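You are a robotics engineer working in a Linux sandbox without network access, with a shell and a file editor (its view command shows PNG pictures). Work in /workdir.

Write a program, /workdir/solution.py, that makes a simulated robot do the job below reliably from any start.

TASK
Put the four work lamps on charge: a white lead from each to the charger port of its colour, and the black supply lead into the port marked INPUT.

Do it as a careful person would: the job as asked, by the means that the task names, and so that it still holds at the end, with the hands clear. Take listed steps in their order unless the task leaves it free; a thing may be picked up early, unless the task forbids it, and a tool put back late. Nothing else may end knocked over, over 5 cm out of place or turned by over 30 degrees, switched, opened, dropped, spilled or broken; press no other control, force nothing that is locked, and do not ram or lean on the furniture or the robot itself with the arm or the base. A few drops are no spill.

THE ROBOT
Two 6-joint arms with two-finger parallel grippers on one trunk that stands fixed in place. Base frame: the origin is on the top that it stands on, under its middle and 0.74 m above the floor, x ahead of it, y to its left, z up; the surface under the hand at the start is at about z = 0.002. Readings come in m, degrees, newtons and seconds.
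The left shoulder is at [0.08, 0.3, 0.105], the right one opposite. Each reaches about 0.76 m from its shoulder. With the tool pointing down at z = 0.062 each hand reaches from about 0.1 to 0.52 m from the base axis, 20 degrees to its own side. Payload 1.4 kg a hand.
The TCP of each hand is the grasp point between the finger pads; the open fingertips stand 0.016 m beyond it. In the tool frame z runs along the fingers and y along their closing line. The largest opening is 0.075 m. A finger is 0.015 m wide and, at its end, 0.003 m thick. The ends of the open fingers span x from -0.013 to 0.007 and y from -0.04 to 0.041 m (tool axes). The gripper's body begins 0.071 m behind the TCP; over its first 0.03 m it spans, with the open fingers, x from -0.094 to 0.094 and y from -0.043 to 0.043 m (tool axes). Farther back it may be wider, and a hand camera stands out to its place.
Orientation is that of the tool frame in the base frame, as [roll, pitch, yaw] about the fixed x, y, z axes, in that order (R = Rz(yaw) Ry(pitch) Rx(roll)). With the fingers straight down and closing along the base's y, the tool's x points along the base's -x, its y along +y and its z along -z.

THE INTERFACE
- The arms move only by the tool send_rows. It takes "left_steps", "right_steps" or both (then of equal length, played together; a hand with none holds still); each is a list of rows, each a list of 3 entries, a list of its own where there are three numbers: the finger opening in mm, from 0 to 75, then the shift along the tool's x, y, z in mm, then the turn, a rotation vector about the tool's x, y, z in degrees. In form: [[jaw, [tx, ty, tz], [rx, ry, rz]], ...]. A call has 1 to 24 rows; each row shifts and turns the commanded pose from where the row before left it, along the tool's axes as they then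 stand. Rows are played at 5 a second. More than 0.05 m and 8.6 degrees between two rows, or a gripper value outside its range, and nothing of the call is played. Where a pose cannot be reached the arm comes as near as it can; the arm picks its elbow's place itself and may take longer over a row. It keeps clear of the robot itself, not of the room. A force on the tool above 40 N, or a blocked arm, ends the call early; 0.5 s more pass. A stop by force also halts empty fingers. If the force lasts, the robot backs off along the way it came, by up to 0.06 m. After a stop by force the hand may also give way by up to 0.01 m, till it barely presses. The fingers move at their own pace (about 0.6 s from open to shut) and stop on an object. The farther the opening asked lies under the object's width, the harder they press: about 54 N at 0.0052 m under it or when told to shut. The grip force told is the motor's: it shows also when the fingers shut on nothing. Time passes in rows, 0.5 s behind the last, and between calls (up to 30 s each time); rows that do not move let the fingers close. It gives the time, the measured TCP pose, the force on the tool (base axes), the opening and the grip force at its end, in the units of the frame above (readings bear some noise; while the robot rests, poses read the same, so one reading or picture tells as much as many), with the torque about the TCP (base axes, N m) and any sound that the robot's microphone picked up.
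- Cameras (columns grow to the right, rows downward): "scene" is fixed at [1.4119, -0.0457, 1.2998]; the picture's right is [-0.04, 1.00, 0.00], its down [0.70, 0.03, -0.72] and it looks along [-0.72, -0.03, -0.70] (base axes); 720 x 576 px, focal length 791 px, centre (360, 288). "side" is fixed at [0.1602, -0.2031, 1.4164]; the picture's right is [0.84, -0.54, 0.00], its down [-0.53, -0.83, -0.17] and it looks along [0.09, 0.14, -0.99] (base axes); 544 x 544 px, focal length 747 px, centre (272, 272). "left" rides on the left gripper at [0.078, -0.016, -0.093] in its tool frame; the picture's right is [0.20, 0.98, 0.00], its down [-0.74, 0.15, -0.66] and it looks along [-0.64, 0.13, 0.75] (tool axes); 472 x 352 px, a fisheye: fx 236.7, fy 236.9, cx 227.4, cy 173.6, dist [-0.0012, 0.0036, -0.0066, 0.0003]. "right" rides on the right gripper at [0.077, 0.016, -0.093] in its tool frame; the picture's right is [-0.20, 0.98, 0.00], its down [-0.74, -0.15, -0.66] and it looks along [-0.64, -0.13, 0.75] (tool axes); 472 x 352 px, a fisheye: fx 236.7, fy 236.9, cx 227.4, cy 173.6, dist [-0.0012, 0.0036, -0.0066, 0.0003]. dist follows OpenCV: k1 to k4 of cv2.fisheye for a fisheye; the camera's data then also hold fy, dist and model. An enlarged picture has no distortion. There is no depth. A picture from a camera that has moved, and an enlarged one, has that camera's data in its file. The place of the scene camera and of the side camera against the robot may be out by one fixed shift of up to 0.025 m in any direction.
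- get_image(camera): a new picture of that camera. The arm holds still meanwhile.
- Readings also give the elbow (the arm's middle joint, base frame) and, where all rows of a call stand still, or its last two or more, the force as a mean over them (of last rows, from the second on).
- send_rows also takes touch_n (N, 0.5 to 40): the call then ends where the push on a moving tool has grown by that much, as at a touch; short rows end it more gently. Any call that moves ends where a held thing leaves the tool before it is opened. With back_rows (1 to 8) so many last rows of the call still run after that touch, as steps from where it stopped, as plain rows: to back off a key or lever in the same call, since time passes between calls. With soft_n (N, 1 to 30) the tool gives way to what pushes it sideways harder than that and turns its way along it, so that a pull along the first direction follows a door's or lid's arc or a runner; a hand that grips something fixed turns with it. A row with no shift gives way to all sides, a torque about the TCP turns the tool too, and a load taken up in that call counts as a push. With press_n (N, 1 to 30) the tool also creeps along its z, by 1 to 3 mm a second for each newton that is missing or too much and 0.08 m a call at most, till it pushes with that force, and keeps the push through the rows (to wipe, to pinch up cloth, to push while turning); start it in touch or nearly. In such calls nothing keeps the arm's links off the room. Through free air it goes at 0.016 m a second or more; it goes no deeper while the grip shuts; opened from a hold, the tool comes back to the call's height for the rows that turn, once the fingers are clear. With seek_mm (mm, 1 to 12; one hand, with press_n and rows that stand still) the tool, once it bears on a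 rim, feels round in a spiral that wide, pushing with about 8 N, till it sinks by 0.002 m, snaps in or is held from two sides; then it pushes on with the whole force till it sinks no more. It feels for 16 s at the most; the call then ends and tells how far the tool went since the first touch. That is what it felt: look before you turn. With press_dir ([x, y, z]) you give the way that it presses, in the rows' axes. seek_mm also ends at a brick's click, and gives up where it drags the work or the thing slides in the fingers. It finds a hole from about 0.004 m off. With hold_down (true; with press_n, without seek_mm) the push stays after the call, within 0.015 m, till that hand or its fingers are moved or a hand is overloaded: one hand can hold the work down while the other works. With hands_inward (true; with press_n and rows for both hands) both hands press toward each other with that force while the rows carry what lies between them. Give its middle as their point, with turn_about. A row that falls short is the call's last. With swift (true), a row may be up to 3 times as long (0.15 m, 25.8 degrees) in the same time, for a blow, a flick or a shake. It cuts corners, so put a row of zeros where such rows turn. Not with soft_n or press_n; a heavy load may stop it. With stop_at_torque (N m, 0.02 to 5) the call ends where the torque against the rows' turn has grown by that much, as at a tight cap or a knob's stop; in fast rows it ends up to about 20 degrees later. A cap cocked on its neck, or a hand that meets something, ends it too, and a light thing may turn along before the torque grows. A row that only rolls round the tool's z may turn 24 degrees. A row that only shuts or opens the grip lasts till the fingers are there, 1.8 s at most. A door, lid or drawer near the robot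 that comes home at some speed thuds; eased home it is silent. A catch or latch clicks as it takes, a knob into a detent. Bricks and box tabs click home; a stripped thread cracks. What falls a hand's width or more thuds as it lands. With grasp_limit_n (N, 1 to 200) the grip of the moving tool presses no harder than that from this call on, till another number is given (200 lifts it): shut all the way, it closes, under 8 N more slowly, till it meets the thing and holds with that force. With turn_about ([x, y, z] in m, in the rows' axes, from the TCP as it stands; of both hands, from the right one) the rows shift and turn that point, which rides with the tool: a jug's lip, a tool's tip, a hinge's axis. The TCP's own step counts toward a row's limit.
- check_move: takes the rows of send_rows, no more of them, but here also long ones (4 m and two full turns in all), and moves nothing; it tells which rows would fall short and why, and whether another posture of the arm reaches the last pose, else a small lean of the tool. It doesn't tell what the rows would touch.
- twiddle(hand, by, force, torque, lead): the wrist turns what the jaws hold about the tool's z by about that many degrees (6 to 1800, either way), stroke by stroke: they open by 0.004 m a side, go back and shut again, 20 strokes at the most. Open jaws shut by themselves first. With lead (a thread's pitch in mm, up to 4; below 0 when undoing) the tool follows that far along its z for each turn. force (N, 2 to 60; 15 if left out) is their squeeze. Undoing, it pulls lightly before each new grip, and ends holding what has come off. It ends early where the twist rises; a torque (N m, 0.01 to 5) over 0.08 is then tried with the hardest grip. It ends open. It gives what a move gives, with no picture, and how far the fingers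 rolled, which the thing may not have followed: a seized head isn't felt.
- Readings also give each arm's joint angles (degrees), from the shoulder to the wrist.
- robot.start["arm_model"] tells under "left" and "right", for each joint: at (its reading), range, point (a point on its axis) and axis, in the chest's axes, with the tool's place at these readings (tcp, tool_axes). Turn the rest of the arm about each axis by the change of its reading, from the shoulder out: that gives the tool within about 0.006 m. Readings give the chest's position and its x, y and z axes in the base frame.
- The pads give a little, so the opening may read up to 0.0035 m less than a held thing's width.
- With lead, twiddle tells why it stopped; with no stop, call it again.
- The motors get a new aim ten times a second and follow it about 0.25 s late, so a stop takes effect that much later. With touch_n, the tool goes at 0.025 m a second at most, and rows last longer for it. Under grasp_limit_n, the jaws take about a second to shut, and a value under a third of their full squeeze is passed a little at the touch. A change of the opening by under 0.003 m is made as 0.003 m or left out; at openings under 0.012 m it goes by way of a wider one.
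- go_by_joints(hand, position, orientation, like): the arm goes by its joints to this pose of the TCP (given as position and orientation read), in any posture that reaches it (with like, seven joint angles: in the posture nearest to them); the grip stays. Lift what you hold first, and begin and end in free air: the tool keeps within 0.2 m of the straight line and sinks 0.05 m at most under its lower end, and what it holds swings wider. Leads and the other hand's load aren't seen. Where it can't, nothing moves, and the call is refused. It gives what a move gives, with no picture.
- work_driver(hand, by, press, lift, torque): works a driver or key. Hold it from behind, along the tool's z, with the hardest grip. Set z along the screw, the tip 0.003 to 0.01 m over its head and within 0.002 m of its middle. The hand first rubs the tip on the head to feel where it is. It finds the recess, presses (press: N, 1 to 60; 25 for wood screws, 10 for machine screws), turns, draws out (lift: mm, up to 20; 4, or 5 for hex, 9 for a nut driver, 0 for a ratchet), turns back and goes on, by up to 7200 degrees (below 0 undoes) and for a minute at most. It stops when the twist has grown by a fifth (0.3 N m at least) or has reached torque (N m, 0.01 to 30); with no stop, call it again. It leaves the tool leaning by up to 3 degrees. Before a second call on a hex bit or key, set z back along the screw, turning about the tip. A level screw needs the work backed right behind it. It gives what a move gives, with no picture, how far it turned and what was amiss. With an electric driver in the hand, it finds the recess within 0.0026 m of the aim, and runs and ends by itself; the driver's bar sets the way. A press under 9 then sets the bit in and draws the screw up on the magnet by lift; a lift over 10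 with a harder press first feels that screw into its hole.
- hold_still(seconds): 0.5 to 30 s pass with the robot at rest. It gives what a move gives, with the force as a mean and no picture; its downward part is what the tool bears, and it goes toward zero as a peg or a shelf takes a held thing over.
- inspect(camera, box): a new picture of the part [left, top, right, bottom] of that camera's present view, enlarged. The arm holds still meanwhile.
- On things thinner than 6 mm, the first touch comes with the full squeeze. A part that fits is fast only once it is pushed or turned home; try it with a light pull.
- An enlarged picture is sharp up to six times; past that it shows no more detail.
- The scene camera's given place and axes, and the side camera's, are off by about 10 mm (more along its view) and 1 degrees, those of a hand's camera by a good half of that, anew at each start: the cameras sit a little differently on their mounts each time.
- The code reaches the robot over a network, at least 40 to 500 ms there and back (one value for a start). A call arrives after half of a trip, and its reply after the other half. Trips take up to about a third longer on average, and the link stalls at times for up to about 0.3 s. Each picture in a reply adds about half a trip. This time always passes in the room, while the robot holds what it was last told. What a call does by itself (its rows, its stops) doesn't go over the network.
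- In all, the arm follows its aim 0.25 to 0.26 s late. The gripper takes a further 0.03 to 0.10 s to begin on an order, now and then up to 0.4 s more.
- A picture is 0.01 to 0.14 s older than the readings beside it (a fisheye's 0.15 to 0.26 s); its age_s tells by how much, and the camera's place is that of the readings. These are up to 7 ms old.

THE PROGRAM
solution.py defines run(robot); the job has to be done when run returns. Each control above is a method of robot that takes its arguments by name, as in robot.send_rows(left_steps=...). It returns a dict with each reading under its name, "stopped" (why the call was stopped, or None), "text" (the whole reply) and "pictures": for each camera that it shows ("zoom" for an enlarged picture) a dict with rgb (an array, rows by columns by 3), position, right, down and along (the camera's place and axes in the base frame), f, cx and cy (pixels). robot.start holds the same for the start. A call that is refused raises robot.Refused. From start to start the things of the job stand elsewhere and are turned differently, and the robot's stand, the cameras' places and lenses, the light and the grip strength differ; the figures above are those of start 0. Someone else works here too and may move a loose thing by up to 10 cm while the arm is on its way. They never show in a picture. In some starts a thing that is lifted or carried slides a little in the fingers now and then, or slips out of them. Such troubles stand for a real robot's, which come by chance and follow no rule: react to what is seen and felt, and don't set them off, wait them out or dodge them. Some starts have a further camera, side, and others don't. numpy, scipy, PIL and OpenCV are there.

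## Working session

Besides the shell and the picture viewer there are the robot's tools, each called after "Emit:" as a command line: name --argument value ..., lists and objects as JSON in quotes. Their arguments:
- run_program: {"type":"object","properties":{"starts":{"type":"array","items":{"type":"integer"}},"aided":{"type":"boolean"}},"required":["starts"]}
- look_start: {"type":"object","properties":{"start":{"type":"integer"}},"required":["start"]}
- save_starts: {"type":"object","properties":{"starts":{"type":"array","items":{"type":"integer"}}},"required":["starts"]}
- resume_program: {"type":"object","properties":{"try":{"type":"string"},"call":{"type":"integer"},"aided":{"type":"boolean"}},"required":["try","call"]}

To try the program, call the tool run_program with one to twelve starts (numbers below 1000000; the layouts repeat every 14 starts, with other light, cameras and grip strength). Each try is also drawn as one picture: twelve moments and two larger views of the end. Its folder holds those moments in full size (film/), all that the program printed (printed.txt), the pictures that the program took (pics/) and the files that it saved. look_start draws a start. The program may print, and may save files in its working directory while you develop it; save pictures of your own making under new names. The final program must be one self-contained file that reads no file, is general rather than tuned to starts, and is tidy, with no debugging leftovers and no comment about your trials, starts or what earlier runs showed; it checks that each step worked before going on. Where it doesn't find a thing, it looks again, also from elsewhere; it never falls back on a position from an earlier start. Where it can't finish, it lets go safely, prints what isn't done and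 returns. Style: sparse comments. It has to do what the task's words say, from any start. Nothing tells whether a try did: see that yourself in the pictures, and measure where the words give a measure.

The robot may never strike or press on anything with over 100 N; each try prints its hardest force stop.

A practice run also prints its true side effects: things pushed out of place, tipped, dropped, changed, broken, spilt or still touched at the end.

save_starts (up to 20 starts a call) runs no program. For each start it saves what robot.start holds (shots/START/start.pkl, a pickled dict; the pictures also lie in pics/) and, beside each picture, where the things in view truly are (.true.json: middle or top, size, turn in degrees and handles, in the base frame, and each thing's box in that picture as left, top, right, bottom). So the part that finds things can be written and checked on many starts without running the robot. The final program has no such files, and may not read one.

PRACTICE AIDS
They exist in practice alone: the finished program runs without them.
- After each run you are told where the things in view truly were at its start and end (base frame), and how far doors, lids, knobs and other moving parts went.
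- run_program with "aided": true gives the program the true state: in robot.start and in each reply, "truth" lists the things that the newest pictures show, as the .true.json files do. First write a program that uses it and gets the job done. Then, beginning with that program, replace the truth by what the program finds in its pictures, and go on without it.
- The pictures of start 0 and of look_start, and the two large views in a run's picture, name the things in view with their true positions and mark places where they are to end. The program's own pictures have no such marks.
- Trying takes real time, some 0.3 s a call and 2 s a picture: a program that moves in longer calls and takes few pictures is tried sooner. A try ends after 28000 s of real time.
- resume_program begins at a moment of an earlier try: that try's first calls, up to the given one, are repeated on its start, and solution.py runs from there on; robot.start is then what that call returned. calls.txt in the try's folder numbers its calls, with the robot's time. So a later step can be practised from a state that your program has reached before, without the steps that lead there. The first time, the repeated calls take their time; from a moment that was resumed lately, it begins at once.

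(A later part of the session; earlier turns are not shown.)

```bash
cd /workdir && ls && wc -l src/*.py && grep -v "^   \." runs/021_start2/log.txt | head -300
```

```text
X2.pkl
__pycache__
build.py
cal.py
camcal.pkl
dev.py
dv.py
e1.py
e2.py
e3.py
e4.py
e5.py
e6.py
fing.pkl
fl.pkl
fm.pkl
fp.pkl
kin.py
mont.py
mounts.pkl
old
pics
runs
shots
solution.py
src
start0
t10.py
t11.py
t12.py
t13.py
t14.py
t15.py
t16.py
t17.py
t18.py
t19.py
t20.py
t21.py
t22.py
t23.py
t24.py
t25.py
t26.py
t27.py
t28.py
t29.py
t30.py
t31.py
t32.py
t33.py
t34.py
t35.py
v
vw.py
w.pkl
   44 src/p0.py
  108 src/p1.py
  196 src/p2.py
   55 src/p3.py
  235 src/p4.py
  128 src/p5.py
   77 src/p6.py
  226 src/p7.py
  245 src/p8.py
  399 src/p9.py
 1713 total
   5.3   5 mount right [-0.24 -0.31  0.22 -1.93  3.95  2.09] 0.987
  13.0  11 mount left [0.1  0.52 1.25 1.82 4.24 1.82] 0.975
  18.8  14 charger (206 -115 54, -0) ['red', 'green', 'yellow', 'blue']
  21.2  16 lamp yellow (207 -248 54, -3)
  21.2  16 lamp red (189 -376 54, -2)
  21.2  16 rail right [ 152.97 -403.98 -226.98]
  30.5  21 lamp green (220 107 54, -4)
  30.5  21 rail left [158.21  64.02 172.02]
  36.8  25 lamp blue (89 125 54, 26)
  43.4  28 visit red (190 -375 54, -2)
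  48.1  30 pushed [ 225.5 -379.2   31.1] [ 1.4  0.5 -0.5]
  51.9  33 visit red (185 -375 54, -0)
  53.4  35 visit red (185 -375 54, 0)
  58.9  38 visit green (213 108 54, -5)
  64.3  40 pushed [229.1   99.8   30.58] [ 3.9 -0.9 -0.4]
  68.0  43 visit green (189 107 54, -0)
  69.6  45 visit green (188 107 54, -0)
  75.1  48 visit yellow (207 -247 54, -3)
  80.4  50 pushed [ 226.3  -247.3    29.88] [ 1.5  0.6 -1.2]
  84.2  53 visit yellow (186 -247 54, 0)
  85.7  55 visit yellow (186 -248 54, 0)
  91.8  58 visit blue (86 122 54, 26)
 136.4  74 pair [[221.0, 45.0, 410.0, 325.0], [335.0, 409.0, 64.0, 229.0], [62.0, 148.0, 336.0, 245.0], [247.0, 324.0, 145.0, 63.0]]
 136.4  74 plug flat (313 -168 6, -158) 0.941 (335 -217 6, -158)
 136.4  74 plug flat (271 -324 6, -171) 0.941 (281 -377 6, -170)
 136.4  74 plug flat (257 211 4, 165) 0.937 (271 263 6, 165)
 136.4  74 plug flat (343 42 5, 178) 0.793 (333 94 6, 178)
 136.4  74 plug round (281 -377 6, -170) 0.924 (271 -324 6, -171)
 136.4  74 plug round (271 263 6, 165) 0.904 (257 211 4, 165)
 136.4  74 plug round (335 -217 6, -158) 0.838 (313 -168 6, -158)
 136.4  74 plug round (333 94 6, 178) 0.754 (343 42 5, 178)
 136.4  74 plug black (282 -96 6, -174) 0.841 
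 142.0  76 over lamp [  0.08   0.88  -0.16   0.79   0.98 -38.95]
 143.7  78 over lamp [  0.43  -0.01   0.06   1.56   0.57 -24.28]
 146.0  80 astride [ 0.13  0.29  0.3  -0.23 -0.37  0.92] [ 0.23  0.37 -0.05] [ 0.  -2.5  0.2]
 150.9  83 carried (206 205 118, 0) [ 0.22  0.07 -0.04 -0.34 -0.03  0.  ] [ 0.5 -2.4 -4.1] 0.07
 162.3  89 visit blue (199 213 54, 1)
 167.1  91 pushed [230.7  209.8   32.47] [ 1.1  1.1 -0.1]
 170.8  94 visit blue (190 212 54, 0)
 172.3  96 visit blue (190 212 54, 0)
 172.3  96 SERVE INPUT
 177.8  99 refind black (282 -96 6, -174) -> (282 -96 7, -174) 0.784
 180.0 101 hover [-0.36  0.33 -0.8  16.95  0.16 29.7 ] 7.91 0.924
 184.4 103 gap 8.7 [-1.3 -0.3  2.3]
 186.8 105 hold black [ 0.02 -0.01  0.02 -0.02 -0.03  0.4 ] 0.916 8.7
 193.6 112 hold black [ 0.02 -0.06 -0.08 -0.   -0.04  0.44] 0.892 8.7
 199.0 119 lined up [-2.29 -0.12  0.06]
 202.6 123 push 5 [0. 0. 0.] [2.74 0.04 0.01] [ 2.7 -1.4 -1.9]
 204.0 125 push 8 [0. 0. 0.] [4.24 0.06 0.01] [ 5.5 -1.5 -2.1]
 205.4 127 heard snap
 205.4 128 push 11 [0. 0. 0.] [9.12 0.05 0.14] [10.5 -0.4 -1.4]
 212.5 135 seated INPUT 8.73 1
 212.5 135 SERVE yellow lamp
 215.0 137 visit yellow (186 -248 54, 0)
 217.4 139 refind round (335 -217 6, -158) -> (333 -218 6, -158) 0.849
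 220.0 141 hover [-0.23 -1.06  0.01 13.46 -0.75 27.7 ] 7.04 0.932
 223.8 143 gap 8.4 [ 0.3 -0.1  2.8]
 226.2 145 hold round [-0.1   0.78 -0.17 -1.59 -0.07  0.19] 0.938 8.4
 233.1 152 hold round [-0.16  0.49 -0.08 -1.72  0.03 -0.1 ] 0.877 8.4
 236.6 157 lined up [-2.79  0.22  0.08]
 240.1 161 push 5 [0. 0. 0.] [ 3.27 -0.06  0.26] [ 0.   0.9 -2. ]
 241.4 163 push 5 [0. 0. 0.] [ 3.31 -0.05  0.24] [ 3.6  1.5 -1.8]
 242.7 165 push 8 [0. 0. 0.] [ 4.48 -0.05  0.25] [ 7.6  1.8 -2.7]
 244.2 167 heard snap
 244.2 168 push 11 [0. 0. 0.] [ 9.31 -0.02  0.42] [10.9  1.  -3.2]
 251.5 175 seated yellow lamp 9.58 1
 251.5 175 SERVE yellow port
 254.2 177 refind flat (313 -168 6, -158) -> (310 -166 6, -171) 0.921
 256.7 179 hover [-0.61  0.66 -0.26 14.16  0.73 30.98] 6.81 0.985
 260.5 181 gap 15.1 [2.1 0.9 2.4]
 262.9 183 hold flat [-0.07 -0.87 -0.08  0.21 -0.07  0.67] 1 15.1
 270.0 190 hold flat [-0.12 -0.98 -0.04  0.22 -0.06  0.7 ] 0.96 15.1
 273.5 195 lined up [-3.44 -0.21  0.26]
 276.9 199 push 5 [0. 0. 0.] [ 2.34 -0.39 -0.46] [ 0.9 -1.5 -2.8]
 278.3 201 push 8 [0. 0. 0.] [ 2.78 -0.29 -0.47] [ 4.1 -1.  -2.1]
 279.8 204 push 11 [0. 0. 0.] [ 4.02 -0.05 -0.48] [ 7.8 -1.6 -0.9]
 281.2 207 push 14 [0. 0. 0.] [ 4.94  0.06 -0.44] [11.  -0.3 -2.2]
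 282.6 209 heard snap
 282.6 210 push 17 [0. 0. 0.] [ 9.24  0.22 -0.26] [15.2 -0.4 -3.1]
 289.9 217 seated yellow port 9.26 1
 289.9 217 SERVE red lamp
 293.5 219 visit red (185 -375 54, 0)
 295.5 221 refind round (281 -377 6, -170) -> (279 -378 5, -170) 0.882
 298.1 223 hover [ 0.09 -0.59  0.22 15.16 -3.72 28.18] 6.61 0.955
 300.1 225 hover [-0.34 -0.02  0.16 16.73 -0.59 27.02] 6.74 0.985
 304.2 227 gap 8.7 [2.2 1.2 1.2]
 306.6 229 hold round [ 0.11  0.27 -0.17 -1.38 -0.08  0.33] 0.975 8.7
 311.7 235 hold round [ 0.09  0.14 -0.17 -1.49  0.02  0.02] 0.863 8.7
 315.1 240 lined up [-2.18  0.11  0.45]
 318.5 244 push 5 [0. 0. 0.] [ 2.88 -0.09  0.24] [ 2.5  0.2 -0.4]
 319.8 246 push 5 [0. 0. 0.] [ 2.97 -0.11  0.25] [ 4.5 -0.7 -1.3]
 321.1 248 push 8 [0. 0. 0.] [ 3.81 -0.09  0.26] [ 6.3  1.4 -1.1]
 322.5 251 push 11 [0. 0. 0.] [ 5.29 -0.08  0.25] [11.3  0.2 -0.3]
 323.8 253 heard snap
 323.8 254 push 14 [0. 0. 0.] [ 9.46 -0.07  0.3 ] [12.4  2.   0.5]
 331.2 261 seated red lamp 9.32 1
 331.2 261 SERVE red port
 333.3 263 refind flat (271 -324 6, -171) -> (269 -325 5, -170) 0.955
 335.6 265 hover [-0.29  0.27  0.35 13.92 -0.61 29.61] 6.59 0.985
 339.6 267 gap 15.1 [ 1.6 -0.7  2.1]
 342.0 269 hold flat [ 0.04 -0.58 -0.45 -0.74 -0.17  0.63] 1 15.1
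 348.0 275 hold flat [ 0.1  -0.71 -0.31 -0.79 -0.06  0.44] 0.986 15.1
 353.3 282 lined up [-2.15 -0.16  0.22]
 356.9 286 push 5 [0. 0. 0.] [1.53 0.23 0.47] [ 2.  -1.4 -0.4]
 358.3 288 push 8 [0. 0. 0.] [2.48 0.33 0.48] [ 2.7 -2.  -0.8]
 359.8 291 push 11 [0. 0. 0.] [2.61 0.32 0.49] [ 8.8 -1.4 -1.7]
 361.2 294 push 14 [0. 0. 0.] [3.9  0.19 0.52] [12.1 -0.1 -1.5]
 362.6 297 push 17 [0. 0. 0.] [5.3  0.19 0.51] [16.2 -0.4 -1.5]
 364.1 300 push 20 [0. 0. 0.] [5.36 0.19 0.5 ] [20.2  0.3 -2.1]
 365.5 303 push 23 [0. 0. 0.] [5.43 0.19 0.51] [24.   1.1 -1.8]
 365.5 304 short right hand would fall short: row 1 (row 1: joint 4 at its end (1 is at the shoulder); short by 0.011 m and 2.0 degrees; no clear posture reaches the last pose from here; it does with the tool turned by [8.0, -11.0, -6.0] degrees about the base axes)
 367.1 306 STOPPED right stopped in row 3 (right hand): the arm was blocked; the commanded pose is now the measured one [] [ 1.2  0.2 -0.3] 0.0151
 367.1 307 push 24 [0.   0.   0.04] [9.36 0.16 0.52] [ 1.2  0.2 -0.3]
 367.1 308 short right hand would fall short: row 5 (row 5: joint 4 at its end (1 is at the shoulder); short by 0.017 m and 4.0 degrees; no clear posture reaches the last pose from here; it does with the tool turned by [8.0, -11.0, -6.0] degrees about the base axes)
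 369.8 310 STOPPED right stopped in row 8 (right hand): the arm was blocked; the commanded pose is now the measured one [] [-0.1  0.4 -0.4] 0.0151
 369.8 311 push 24 [0. 0. 0.] [9.38 0.16 0.49] [-0.1  0.4 -0.4]
 369.8 312 short right hand would fall short: row 6 (row 6: joint 4 at its end (1 is at the shoulder); short by 0.025 m and 6.0 degrees; no clear posture reaches the last pose from here; it does with the tool turned by [16.0, -23.0, -11.0] degrees about the base axes)
 369.8 313 short right hand would fall short: row 5 (row 5: joint 4 at its end (1 is at the shoulder); short by 0.007 m and 2.0 degrees; no clear posture reaches the last pose from here; it does with the tool turned by [11.0, -1.0, -10.0] degrees about the base axes)
 372.7 315 STOPPED right stopped in row 8 (right hand): the arm was blocked; the commanded pose is now the measured one [] [ 1.   0.5 -0.4] 0.0151
 372.7 316 push 23 [0. 0. 0.] [9.41 0.13 0.47] [ 1.   0.5 -0.4]
 379.9 323 seated red port 8.34 1
 379.9 323 SERVE green lamp
 385.8 326 visit green (189 107 54, 0)
 388.2 328 refind round (333 94 6, 178) -> (337 98 6, 179) 0.886
 390.9 330 hover [ 0.62  0.06  0.44 18.48 -2.06 30.51] 6.58 0.932
 395.0 332 gap 8.7 [-0.4 -0.7  2.2]
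 397.4 334 hold round [ 0.01  0.38 -0.12 -0.03  0.03  0.41] 0.964 8.7
 404.1 341 hold round [-0.1   0.17 -0.01 -0.15  0.07  0.12] 0.855 8.7
 410.8 350 lined up [-3.44  0.36  0.6 ]
 414.2 354 push 5 [0. 0. 0.] [2.81 0.21 0.31] [-0.6  2.6 -2.2]
 415.5 356 push 5 [0. 0. 0.] [3.28 0.2  0.35] [ 1.9  3.  -2.8]
 416.8 358 push 8 [0. 0. 0.] [3.46 0.19 0.36] [ 4.5  2.3 -2.4]
 418.2 361 push 11 [0. 0. 0.] [4.53 0.17 0.41] [ 8.5  1.2 -3. ]
 419.6 364 push 14 [0. 0. 0.] [5.45 0.2  0.38] [11.8 -0.5 -1.6]
 421.3 366 heard snap
 421.3 367 push 17 [-0.33  0.    0.  ] [9.47 0.37 0.4 ] [14.9  3.5  0.2]
 423.1 370 push 17 [0. 0. 0.] [9.4  0.27 0.38] [18.2 -6.4 -2. ]
 430.8 377 seated green lamp 9.53 1
 430.8 377 SERVE green port
 433.9 378 TROUBLE serve a pose is out of reach travel
 435.8 380 SERVE green port
 435.8 380 TROUBLE serve a pose is out of reach travel
 437.8 382 SERVE green port
 437.8 382 TROUBLE serve a pose is out of reach travel
 439.8 384 SERVE blue lamp
 443.7 387 visit blue (190 211 54, 0)
 445.7 389 refind round (271 263 6, 165) -> (272 263 7, 165) 0.931
 448.7 391 hover [-1.9  -0.49  0.5  15.69 -1.85 22.97] 8.37 0.931
 452.5 393 gap 8.4 [1.2 0.  6.2]
 454.9 395 hold round [-0.09  0.6   0.09 -4.49  0.04  0.16] 0.932 8.4
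 461.5 402 hold round [-0.14  0.46  0.04 -4.71  0.04 -0.32] 0.958 8.4
 465.0 407 lined up [-3.43  0.05 -0.1 ]
 468.5 411 push 5 [0. 0. 0.] [ 2.41  0.16 -0.94] [ 1.1 -0.2 -0.5]
 469.9 413 push 8 [0. 0. 0.] [ 4.21  0.16 -0.94] [ 8.9 -0.5 -0.4]
 471.2 415 push 8 [0. 0. 0.] [ 4.26  0.16 -0.95] [11.2 -0.6  0.6]
 472.6 418 push 11 [0. 0. 0.] [ 4.84  0.17 -0.94] [13.3  0.7  1.4]
 473.9 421 push 14 [0. 0. 0.] [ 5.41  0.14 -0.95] [15.4 -1.8  0. ]
 475.7 423 heard snap
 475.7 424 push 17 [-0.33  0.    0.  ] [ 9.32 -0.08 -0.77] [14.6  1.9  1.9]
 477.5 427 push 17 [0. 0. 0.] [ 9.24  0.2  -0.22] [18.5 -5.2 -2.1]
 485.1 434 seated blue lamp 9.57 1
 485.1 434 SERVE blue port
 487.4 436 refind flat (257 211 4, 165) -> (261 210 6, 165) 0.743
 490.7 438 hover [-0.1   0.79  0.16 16.63  2.47 28.61] 6.5 0.674
 494.7 440 gap 15.1 [2.  1.1 4.1]
 497.1 442 hold flat [ 0.02 -0.18  0.06  0.98  0.01  0.59] 0.805 15.1
 505.4 449 hold flat [ 0.37 -2.41  0.33 -0.94  0.    0.68] 0.534 15.1
 505.4 449 TROUBLE serve a plug shifted in the fingers serve
 511.2 454 lay [300.   -36.98] [300.   -36.98] 0
 519.3 459 SERVE blue port
 526.3 462 refind flat (284 -36 7, -180) -> (281 -35 11, -148) 0.804
 530.4 464 hover [ 0.35 -3.9  -6.5  13.47  0.2  27.09] 10.7 1
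 534.9 466 gap 15.1 [3.  1.7 5.1]
 537.1 468 hold flat [ 0.07  3.68  0.12 -4.26 -0.02 -0.28] 1 15.1
 544.6 475 hold flat [ 0.    3.78  0.18 -4.36  0.06 -0.53] 0.91 15.1
 548.3 480 lined up [-2.14  0.11  0.24]
 551.7 484 push 5 [0. 0. 0.] [ 1.69 -0.29  0.53] [ 2.1 -1.9 -1.6]
 553.1 486 push 8 [0. 0. 0.] [ 2.9  -0.07  0.5 ] [ 4.8 -4.3 -3.3]
 554.5 489 push 11 [0. 0. 0.] [3.53 0.03 0.5 ] [ 9.2 -1.  -1.7]
 556.0 492 push 14 [0. 0. 0.] [3.65 0.06 0.5 ] [12.2 -1.7 -2.3]
 557.4 495 push 17 [0. 0. 0.] [6.06 0.05 0.54] [13.9 -1.  -2.9]
 558.9 497 heard snap
 558.9 498 push 17 [0. 0. 0.] [9.2  0.32 0.5 ] [16.9  0.9 -1.9]
 566.5 505 seated blue port 9.15 1
 566.5 505 SERVE green port
 566.5 505 TROUBLE serve a pose is out of reach travel
 570.7 510 seated INPUT 8.72 1
 573.3 513 seated yellow lamp 8.94 1
 576.0 516 seated yellow port 9.27 1
 579.7 519 seated red lamp 9.32 1
 582.6 522 seated red port 9.22 1
 588.5 526 seated green lamp 9.59 0.873
 590.9 529 TROUBLE depth_in it is not to be seen where it stood attempt
 599.1 535 seated blue port 9.1 1
 602.7 536 END ['green port']
```

```bash
cd /workdir && cat src/p9.py
```

```text
# ---------------------------------------------------------------- the job

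TWISTS = [(-0.33, 0, 0), (0, 0, 0), (0.33, 0, 0), (0, 0, 0)]
ROCKS = [(0, 0, 0.04), (0, 0, -0.04), (0, 0.04, 0), (0, -0.04, 0), (0.04, 0, 0), (-0.04, 0, 0), (0, 0, 0)]
HOME_DEPTH = 8.7


class Job(Table):
    def __init__(self, robot):
        super().__init__(robot)
        self.refused, self.held = robot.Refused, None

    # ---- lamps: each has to stand against a rail, within a lead's length of its port

    def slot(self, lamp):
        """Where a lamp belongs: the lamps on a rail stand in the order of their ports."""
        side = self.side_of(lamp.pose)
        sign, (front, inner) = 1 if side == "left" else -1, self.rails[side]
        row = [other for other in self.lamps.values() if self.side_of(other.pose) == side]
        row.sort(key=lambda other: sign * self.charger.colours.index(other.colour))
        return np.array([front + 0.035, inner + sign * (0.042 + 0.1 * row.index(lamp))])

    def in_row(self, lamp):
        dx, dy = lamp.pose[:2, 3] - self.slot(lamp)
        return -0.015 < dx < 0.05 and abs(dy) < 0.04 and abs(heading(lamp.pose)) < 0.6

    def still_backed(self, lamp):
        return (lamp.backed is not None and dist(lamp.pose[:2, 3], lamp.backed[:2, 3]) < 0.014
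                and abs(heading(lamp.pose) - heading(lamp.backed)) < 0.12)

    def settle(self, lamp):
        for _ in range(4):
            arm = self.visit(lamp)
            if self.still_backed(lamp):
                return
            if self.in_row(lamp):
                self.square(arm, lamp)
            elif not self.clear(self.slot(lamp)):
                self.carry(arm, lamp)
        raise Stuck(f"the {lamp.colour} lamp would not stand against its rail")

    def square(self, arm, lamp):
        """Pushes a lamp back against its rail with the two open fingers."""
        x, y = apply(lamp.pose, (35 * MM, 0, 0))[:2]
        stop = self.slot(lamp)[0] + 0.035
        start = x + 0.022 + 0.032 * abs(np.sin(heading(lamp.pose)))

        def at(x, z=0.033):
            return down_at(x, y, z) @ frame(rotv(EY * 0.14))

        arm.jaw = 56
        arm.travel(at(start))
        arm.move(at(stop - 0.014), step=0.006, free=False)
        log("pushed", arm.pose[:3, 3] / MM, arm.force)  #D
        arm.move(at(stop + 0.025), at(stop + 0.03, SAFE_Z), step=0.02, free=False)
        lamp.pose = shift(stop - 0.035, y, TOP_Z)
        self.visit(lamp)
        if abs(lamp.pose[0, 3] + 0.035 - stop) < 0.012 and abs(heading(lamp.pose)) < 0.15:
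            lamp.backed = lamp.pose

    def clear(self, slot):
        """Takes plugs out of a lamp's place; tells whether there were any."""
        inside = [plug for plug in self.plugs() if (np.abs(plug.place - slot - (0.01, 0)) < (0.065, 0.056)).all()]
        for plug in sorted(inside, key=lambda plug: -abs(plug.place[1] - self.charger.pose[1, 3])):
            arm = self.use(self.side_of(plug.pose))
            self.pick(arm, plug)
            self.lay(arm, arm, plug.place + (0.11, 0))
        return bool(inside)

    def carry(self, arm, lamp):
        goal = self.slot(lamp) + (0.012, 0)
        for other in self.lamps.values():
            dx, dy = goal - other.pose[:2, 3]
            if other is not lamp and abs(dx) < 0.08 and abs(dy) < 0.1:
                if abs(dy) < 0.07:
                    raise Stuck(f"the {other.colour} lamp is in the way")
                goal[1] += np.sign(dy) * (0.1 - abs(dy))
        arm.jaw = 75
        arm.travel(shift(z=0.04) @ self.lamp_grip(arm, lamp.pose))
        for attempt in range(4):
            self.sight(arm, lamp, trim=True)
            miss = offset(self.lamp_grip(arm, lamp.pose), arm.pose)
            log("over lamp", S6(miss))  #D
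            if attempt and abs(miss[4]) < 1.2 * MM:
                break
            arm.move(shift(z=0.023) @ self.lamp_grip(arm, lamp.pose), step=0.01)
        arm.move(self.lamp_grip(arm, lamp.pose), step=0.006, free=False)
        self.sight(arm, lamp)
        hold = inv(arm.pose) @ lamp.pose
        log("astride", S6(offset(self.lamp_grip(arm, lamp.pose), arm.pose)), hold[:3, 3] / MM, arm.force)  #D
        if hold[2, 3] > 6 * MM:
            raise Stuck("the fingers did not get round the lamp")
        arm.grip(0)
        if not 0.062 < arm.gap < 0.074:
            raise Stuck("the lamp is not in the fingers")
        self.held, lamp.backed = lamp, None
        target = shift(*goal, TOP_Z) @ inv(hold)
        arm.move(shift(z=0.068) @ arm.pose, shift(z=0.068) @ target, step=0.02, free=False)
        lamp.pose = arm.pose @ hold
        self.sight(arm, lamp)
        log("carried", P3(lamp.pose), S6(offset(hold, inv(arm.pose) @ lamp.pose)), arm.force, arm.gap)  #D
        target = shift(*goal, TOP_Z) @ inv(lamp.pose) @ arm.pose
        arm.move(shift(z=0.04) @ target, step=0.01)
        arm.move(shift(z=0.008) @ target, shift(z=-0.003) @ target, step=0.008, free=False)
        lamp.pose = shift(*goal, TOP_Z)
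        arm.grip(75)
        self.held = None
        arm.move(shift(z=0.04) @ arm.pose, step=0.01, free=False)

    # ---- taking plugs

    @staticmethod
    def plug_grip(plug, height=0.0):
        lying = level(plug.pose, plug.pose[2, 3] + height)
        return lying @ inv(usual_hold(plug.kind))

    def any_grip(self, arm, plug, height=0.0):
        """A grip that the arm reaches: upright if it can, else leaning or from the other side."""
        grip = self.plug_grip(plug, height)
        for pose in (grip, grip @ frame(yawed(np.pi), (6 * MM, 0, 0))):
            pose = arm.leant(pose)
            if pose is not None:
                return pose
        raise Stuck("a plug lies out of reach")

    def pick(self, arm, plug):
        """Lifts a plug off the table."""
        self.refind(arm, plug)
        width = SHAPES[plug.kind].width
        arm.jaw = width / MM + 11
        arm.travel(self.any_grip(arm, plug, 0.02))
        for attempt in range(4):
            view = arm.look(patch(plug.pose, (-40, 18), (-17, 17)))
            for solid in self.solids():
                view.hide(solid)
            pose, share = max((fit_plug(view, plug.pose @ shift(y=dy * MM), plug.kind, 2.0) for dy in (0, -4, 4)),
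                              key=lambda fit: fit[1])
            log("hover", S6(offset(np.eye(4), inv(arm.pose) @ pose @ HELD)), pose[2, 3] / MM, share)  #D
            if share < 0.5:
                if attempt:
                    raise Stuck("a plug cannot be made out")
                break
            plug.pose = pose
            if abs(offset(self.any_grip(arm, plug), arm.pose)[4]) < 2.5 * MM:
                break
            arm.move(self.any_grip(arm, plug, 0.016), step=0.01)
        arm.move(self.any_grip(arm, plug, 0.006), self.any_grip(arm, plug, -0.005), step=0.008, free=False)
        arm.grip(0)
        log("gap", arm.gap / MM, arm.force)  #D
        if arm.gap < 0.0055:
            raise Stuck("the fingers missed a plug")
        self.held = plug
        arm.move(shift(z=0.012) @ arm.pose, self.any_grip(arm, plug, 0.055), step=0.012, free=False)

    def hold_of(self, arm, guess):
        """Measures how the plug sits in the fingers; None unless it sits well enough to be pushed in."""
        kind = self.held.kind
        if arm.gap < 0.004:
            raise Stuck("a plug slipped out")
        view = arm.look(patch(arm.pose @ guess, (-20, 18), (-14, 14)))
        hold, share = fit_held(view, arm.mount, kind, guess, 0.003)
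        off = offset(usual_hold(kind), hold)
        log("hold", kind, S6(off), share, arm.gap / MM)  #D
        good = (share > 0.6 and abs(arm.gap + 1.5 * MM - SHAPES[kind].width) < 1.5 * MM
                and abs(off[3]) < 6 * MM and -2.8 * MM < off[5] < 5 * MM and abs(off[1]) < 0.14)
        return hold if good else None

    def lay(self, arm, taker, near):
        """Puts the held plug on a bare spot near a place, where the taker can pick it up well."""
        plug = self.held
        low, high = self.rails["right"][1] - 0.2, self.rails["left"][1] + 0.2
        places = np.stack(np.meshgrid(np.arange(0.29, 0.385, 0.01), np.arange(low, high, 0.01)), -1).reshape(-1, 2)
        for user in {arm, taker}:
            places = places[dist(places, user.points[0, :2]) < 0.415]
        near = places[np.argmin(dist(places, near))]
        places = places[dist(places, near) < 0.075]
        yaw = wrap(heading(arm.pose) - heading(plug.pose)) if self.backward(arm, plug) else 0.0
        arm.travel(down_at(near[0] + 0.035, near[1], 0.1))
        view = arm.look(patch(shift(*near), (-90, 70), (-90, 90)))
        cost = 3 * clutter(view, places) + dist(places, near)
        place = places[np.argmin(cost)]
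        log("lay", near / MM, place / MM, cost.min())  #D
        pose = down_at(*place, TABLE_Z + TIP_Z, np.clip(yaw, -1.3, 1.3))
        arm.travel(shift(z=0.015) @ pose)
        arm.move(pose, step=0.008, free=False)
        arm.grip(SHAPES[plug.kind].width / MM + 11)
        self.held = None
        plug.pose = level(arm.pose @ frame(yawed(np.pi * bool(yaw))) @ usual_hold(plug.kind), TABLE_Z + 5 * MM)
        arm.rise()

    @staticmethod
    def backward(arm, plug):
        return False

    def fetch(self, arm, plug):
        """Gets a plug well into this arm's fingers, by way of the other arm or a second grip if need be."""
        for _ in range(4):
            grip = self.plug_grip(plug)
            taker = arm if arm.reaches(grip) else min(self.arms.values(), key=lambda a: dist(a.points[0], grip[:3, 3]))
            self.use(taker.side)
            self.pick(taker, plug)
            hold = self.hold_of(taker, usual_hold(plug.kind)) if taker is arm else None
            if hold is not None:
                return hold
            self.lay(taker, arm, plug.place)
        raise Stuck("a plug could not be gripped well")

    # ---- plugging in

    def tip(self, arm, port, hold):
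        """Looks at the port; gives the held tip's depth in it and its miss sideways and upward, in mm."""
        self.sight(arm, port.holder, port.y or 0)
        off = offset(port.pose, arm.pose @ hold @ shift(SHAPES[port.kind].reach))
        log("tip", S6(off), "F", arm.force, "site", port.holder.pose[:3, 3] / MM, np.degrees(logr(port.holder.pose[:3, :3])), lv=2)  #D
        return off[3:] / MM

    def line_up(self, arm, port, hold, bias):
        """Brings the tip just in front of the hole; gives the hold as it is there."""
        for depth in (-14, -6):
            self.tip(arm, port, hold)
            arm.move(port.plug_at(depth, *bias) @ inv(hold), step=0.006)
            if depth == -14:
                hold = self.hold_of(arm, hold)
                if hold is None:
                    raise Stuck("a plug shifted in the fingers")
        for _ in range(5):
            tip = self.tip(arm, port, hold)
            if tip[0] > -3.5 and dist(tip[1:], bias) < 0.75:
                break
            arm.move(port.plug_at(-2, *bias) @ inv(hold), step=0.006)
        log("lined up", tip)  #D
        return hold

    def insert(self, arm, port, hold):
        arm.travel(down_at(port.pose[0, 3] + 0.05, port.pose[1, 3], SAFE_Z))
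        self.sight(arm, port.holder, port.y or 0, trim=True)
        if port.y is None and not self.still_backed(port.holder):
            raise Stuck("the lamp has been moved")
        arm.move(shift(z=0.02) @ port.plug_at(-26) @ inv(hold), port.plug_at(-24) @ inv(hold))
        for bias in ((0, 0), (0, 0.8), (0, -0.8)):
            hold = self.line_up(arm, port, hold, bias)
            arm.move(port.plug_at(7, *bias) @ inv(hold), step=0.004, free=False)
            if self.press(arm, port, hold):
                return self.let_go(arm, port)
            arm.move(port.plug_at(-22) @ inv(hold), step=0.008, free=False)
        raise Stuck("a plug did not find its hole")

    def press(self, arm, port, hold):
        """Pushes ever harder, twisting or rocking a tight plug, until it is home; tells whether it went in at all."""
        wiggles = itertools.cycle(ROCKS if port.kind == "flat" else TWISTS)
        force, tight, settled, snapped = 5.0, False, 0, False
        tip = self.tip(arm, port, hold)
        for _ in range(30):
            turn = np.array(next(wiggles) if tight and not settled else (0, 0, 0), float)
            pivot = port.plug_at(tip[0] + 1, *(tip[1:] if tip[0] > 1.2 else (0, 0))) @ shift(7 * MM)
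            plug = pivot @ frame(rotv(turn)) @ shift(-7 * MM)
            for push in (force, force - 2, force - 4, None):
                if push:
                    command = arm.leaning(plug @ inv(hold), push * port.pose[:3, 0], plug[:3, 3])
                    if push < 9 or arm.allows([command]):
                        break
            if push != force and not turn.any():
                tight, force = True, push or force - 5
            if not push:
                continue
            now = arm.solve(arm.command, arm.q)[0]
            steps = int(np.abs(command - now).max() / 0.1) + 1
            arm.drive([now + (command - now) * min(1, k / steps) for k in range(1, steps + 3)])
            snapped |= "snap" in arm.heard
            before, tip = tip[0], self.tip(arm, port, hold)
            log("push", push, turn, tip, arm.force)  #D
            if force >= 11 and tip[0] < 1.2:
                break
            if snapped or tip[0] > HOME_DEPTH:
                settled += 1
                if not turn.any() and (snapped and tip[0] > HOME_DEPTH or settled > 2):
                    break
            if tip[0] - before < (0.5 if tight else 1.6):
                force = min(force + 3, 32)
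                tight |= force > (23 if port.kind == "flat" else 14)
        arm.relax()
        port.snapped = snapped
        return snapped or tip[0] > 2

    def let_go(self, arm, port):
        port.filled = True
        if self.held in (self.loose or []):
            self.loose.remove(self.held)
        arm.grip(SHAPES[port.kind].width / MM + 8)
        self.held = None
        arm.move(shift(z=0.025) @ arm.pose, step=0.008, free=False)

    def depth_in(self, arm, port):
        """How deep a plug sits in the port, in mm, or None if there is none."""
        arm.jaw = 70
        arm.travel(down_at(port.pose[0, 3] + 0.045, port.pose[1, 3], SAFE_Z))
        self.sight(arm, port.holder, port.y or 0, trim=True)
        view = arm.look(patch(port.pose, (-48, 12), (-22, 22)))
        depth, share = fit_seated(view, port.pose, port.kind)
        log("seated", port.name, depth, share)  #D
        return depth if share > 0.5 else None

    def plug_for(self, port):
        plugs = [plug for plug in self.plugs() if plug.kind == port.kind]
        if port.lamp:
            plugs = [plug for plug in plugs if plug is port.lamp.far_end]
        elif port.kind == "round":
            plugs = sorted((plug for plug in plugs if plug.mate), key=lambda plug: plug.place[1])
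            empty = sorted((p for p in self.ports if p.kind == "round" and not p.filled), key=lambda p: p.pose[1, 3])
            if len(plugs) == len(empty):
                return plugs[empty.index(port)]
        if not plugs:
            self.loose = None
            raise Stuck("its plug was not found")
        return min(plugs, key=lambda plug: dist(plug.place, port.pose[:2, 3]))

    def arm_for(self, port, plug=None):
        tool = level(port.pose, port.pose[2, 3]) @ inv(usual_hold(port.kind))
        able = [arm for arm in self.arms.values() if arm.reaches(shift(0.02) @ tool, 0.025)]
        if not able:
            raise Stuck("the port is out of reach")
        return min(able, key=lambda arm: dist(arm.points[0], tool[:3, 3])
                   + (plug is not None and not arm.reaches(self.plug_grip(plug))))

    def serve(self, port):
        log("SERVE", port.name)  #D
        if port.y is None:
            self.settle(port.holder)
        plug = self.plug_for(port)
        arm = self.arm_for(port, plug)
        hold = self.fetch(arm, plug)
        if port.y is None:
            port.holder.far_end = plug.mate
        self.insert(arm, port, hold)
        self.depth_in(arm, port)

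    # ---- the whole

    def recover(self):
        """Puts down or lets go of whatever is held, and rises."""
        arm = self.busy
        arm.relax()
        if isinstance(self.held, Plug) and arm.gap > 0.004:
            if arm.pose[0, 3] < self.charger.pose[0, 3] + 0.06 and arm.pose[2, 3] > 0.025:
                arm.move(shift(0.02) @ arm.pose, free=False)
            self.lay(arm, arm, arm.pose[:2, 3] + (0.03, 0))
        elif self.held:
            self.loose = None
        self.held = None
        arm.grip(min(75, arm.gap / MM + 10))
        arm.rise()

    def attempt(self, step, *args):
        try:
            step(*args)
            return True
        except (Stuck, self.refused) as trouble:
            log("TROUBLE", step.__name__, trouble, traceback.extract_tb(trouble.__traceback__)[-3:][0].name)  #D
            self.recover()
            return False

    def survey(self):
        for side in self.arms:
            self.use(side).calibrate()
        self.find_the_charger()
        self.find_the_lamps()
        self.ports = [Port("INPUT", "black", self.charger, 0)]
        middle = self.charger.pose[1, 3]
        for lamp in sorted(self.lamps.values(), key=lambda l: (l.pose[1, 3] > middle, abs(self.slot(l)[1] - middle))):
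            y = LABELS[self.charger.colours.index(lamp.colour)]
            self.ports += [Port(f"{lamp.colour} lamp", "round", lamp),
                           Port(f"{lamp.colour} port", "flat", self.charger, y, lamp)]

    def work(self):
        self.survey()
        middle = self.charger.pose[1, 3]
        for lamp in sorted(self.lamps.values(), key=lambda l: (not self.in_row(l), -abs(self.slot(l)[1] - middle))):
            self.attempt(self.settle, lamp)
        while True:
            ready = [port for port in self.ports if not port.filled and port.failures < 4
                     and (port.lamp is None or self.socket(port.lamp).filled)]
            if not ready:
                break
            port = min(ready, key=lambda port: port.failures > 2)
            port.failures += not self.attempt(self.serve, port)
        for port in self.ports:
            if port.filled:
                self.attempt(self.depth_in, self.use(self.arm_for(port).side), port)


def run(robot):
    robot = Tape(robot)  #D
    job = Job(robot)
    job.attempt(job.work)
    job.busy.travel(job.busy.park)
    undone = [port.name for port in job.ports if not port.filled]
    log("END", undone)  #D
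    if undone or not job.ports:
        print("Not plugged in:", ", ".join(undone) or "anything")
```

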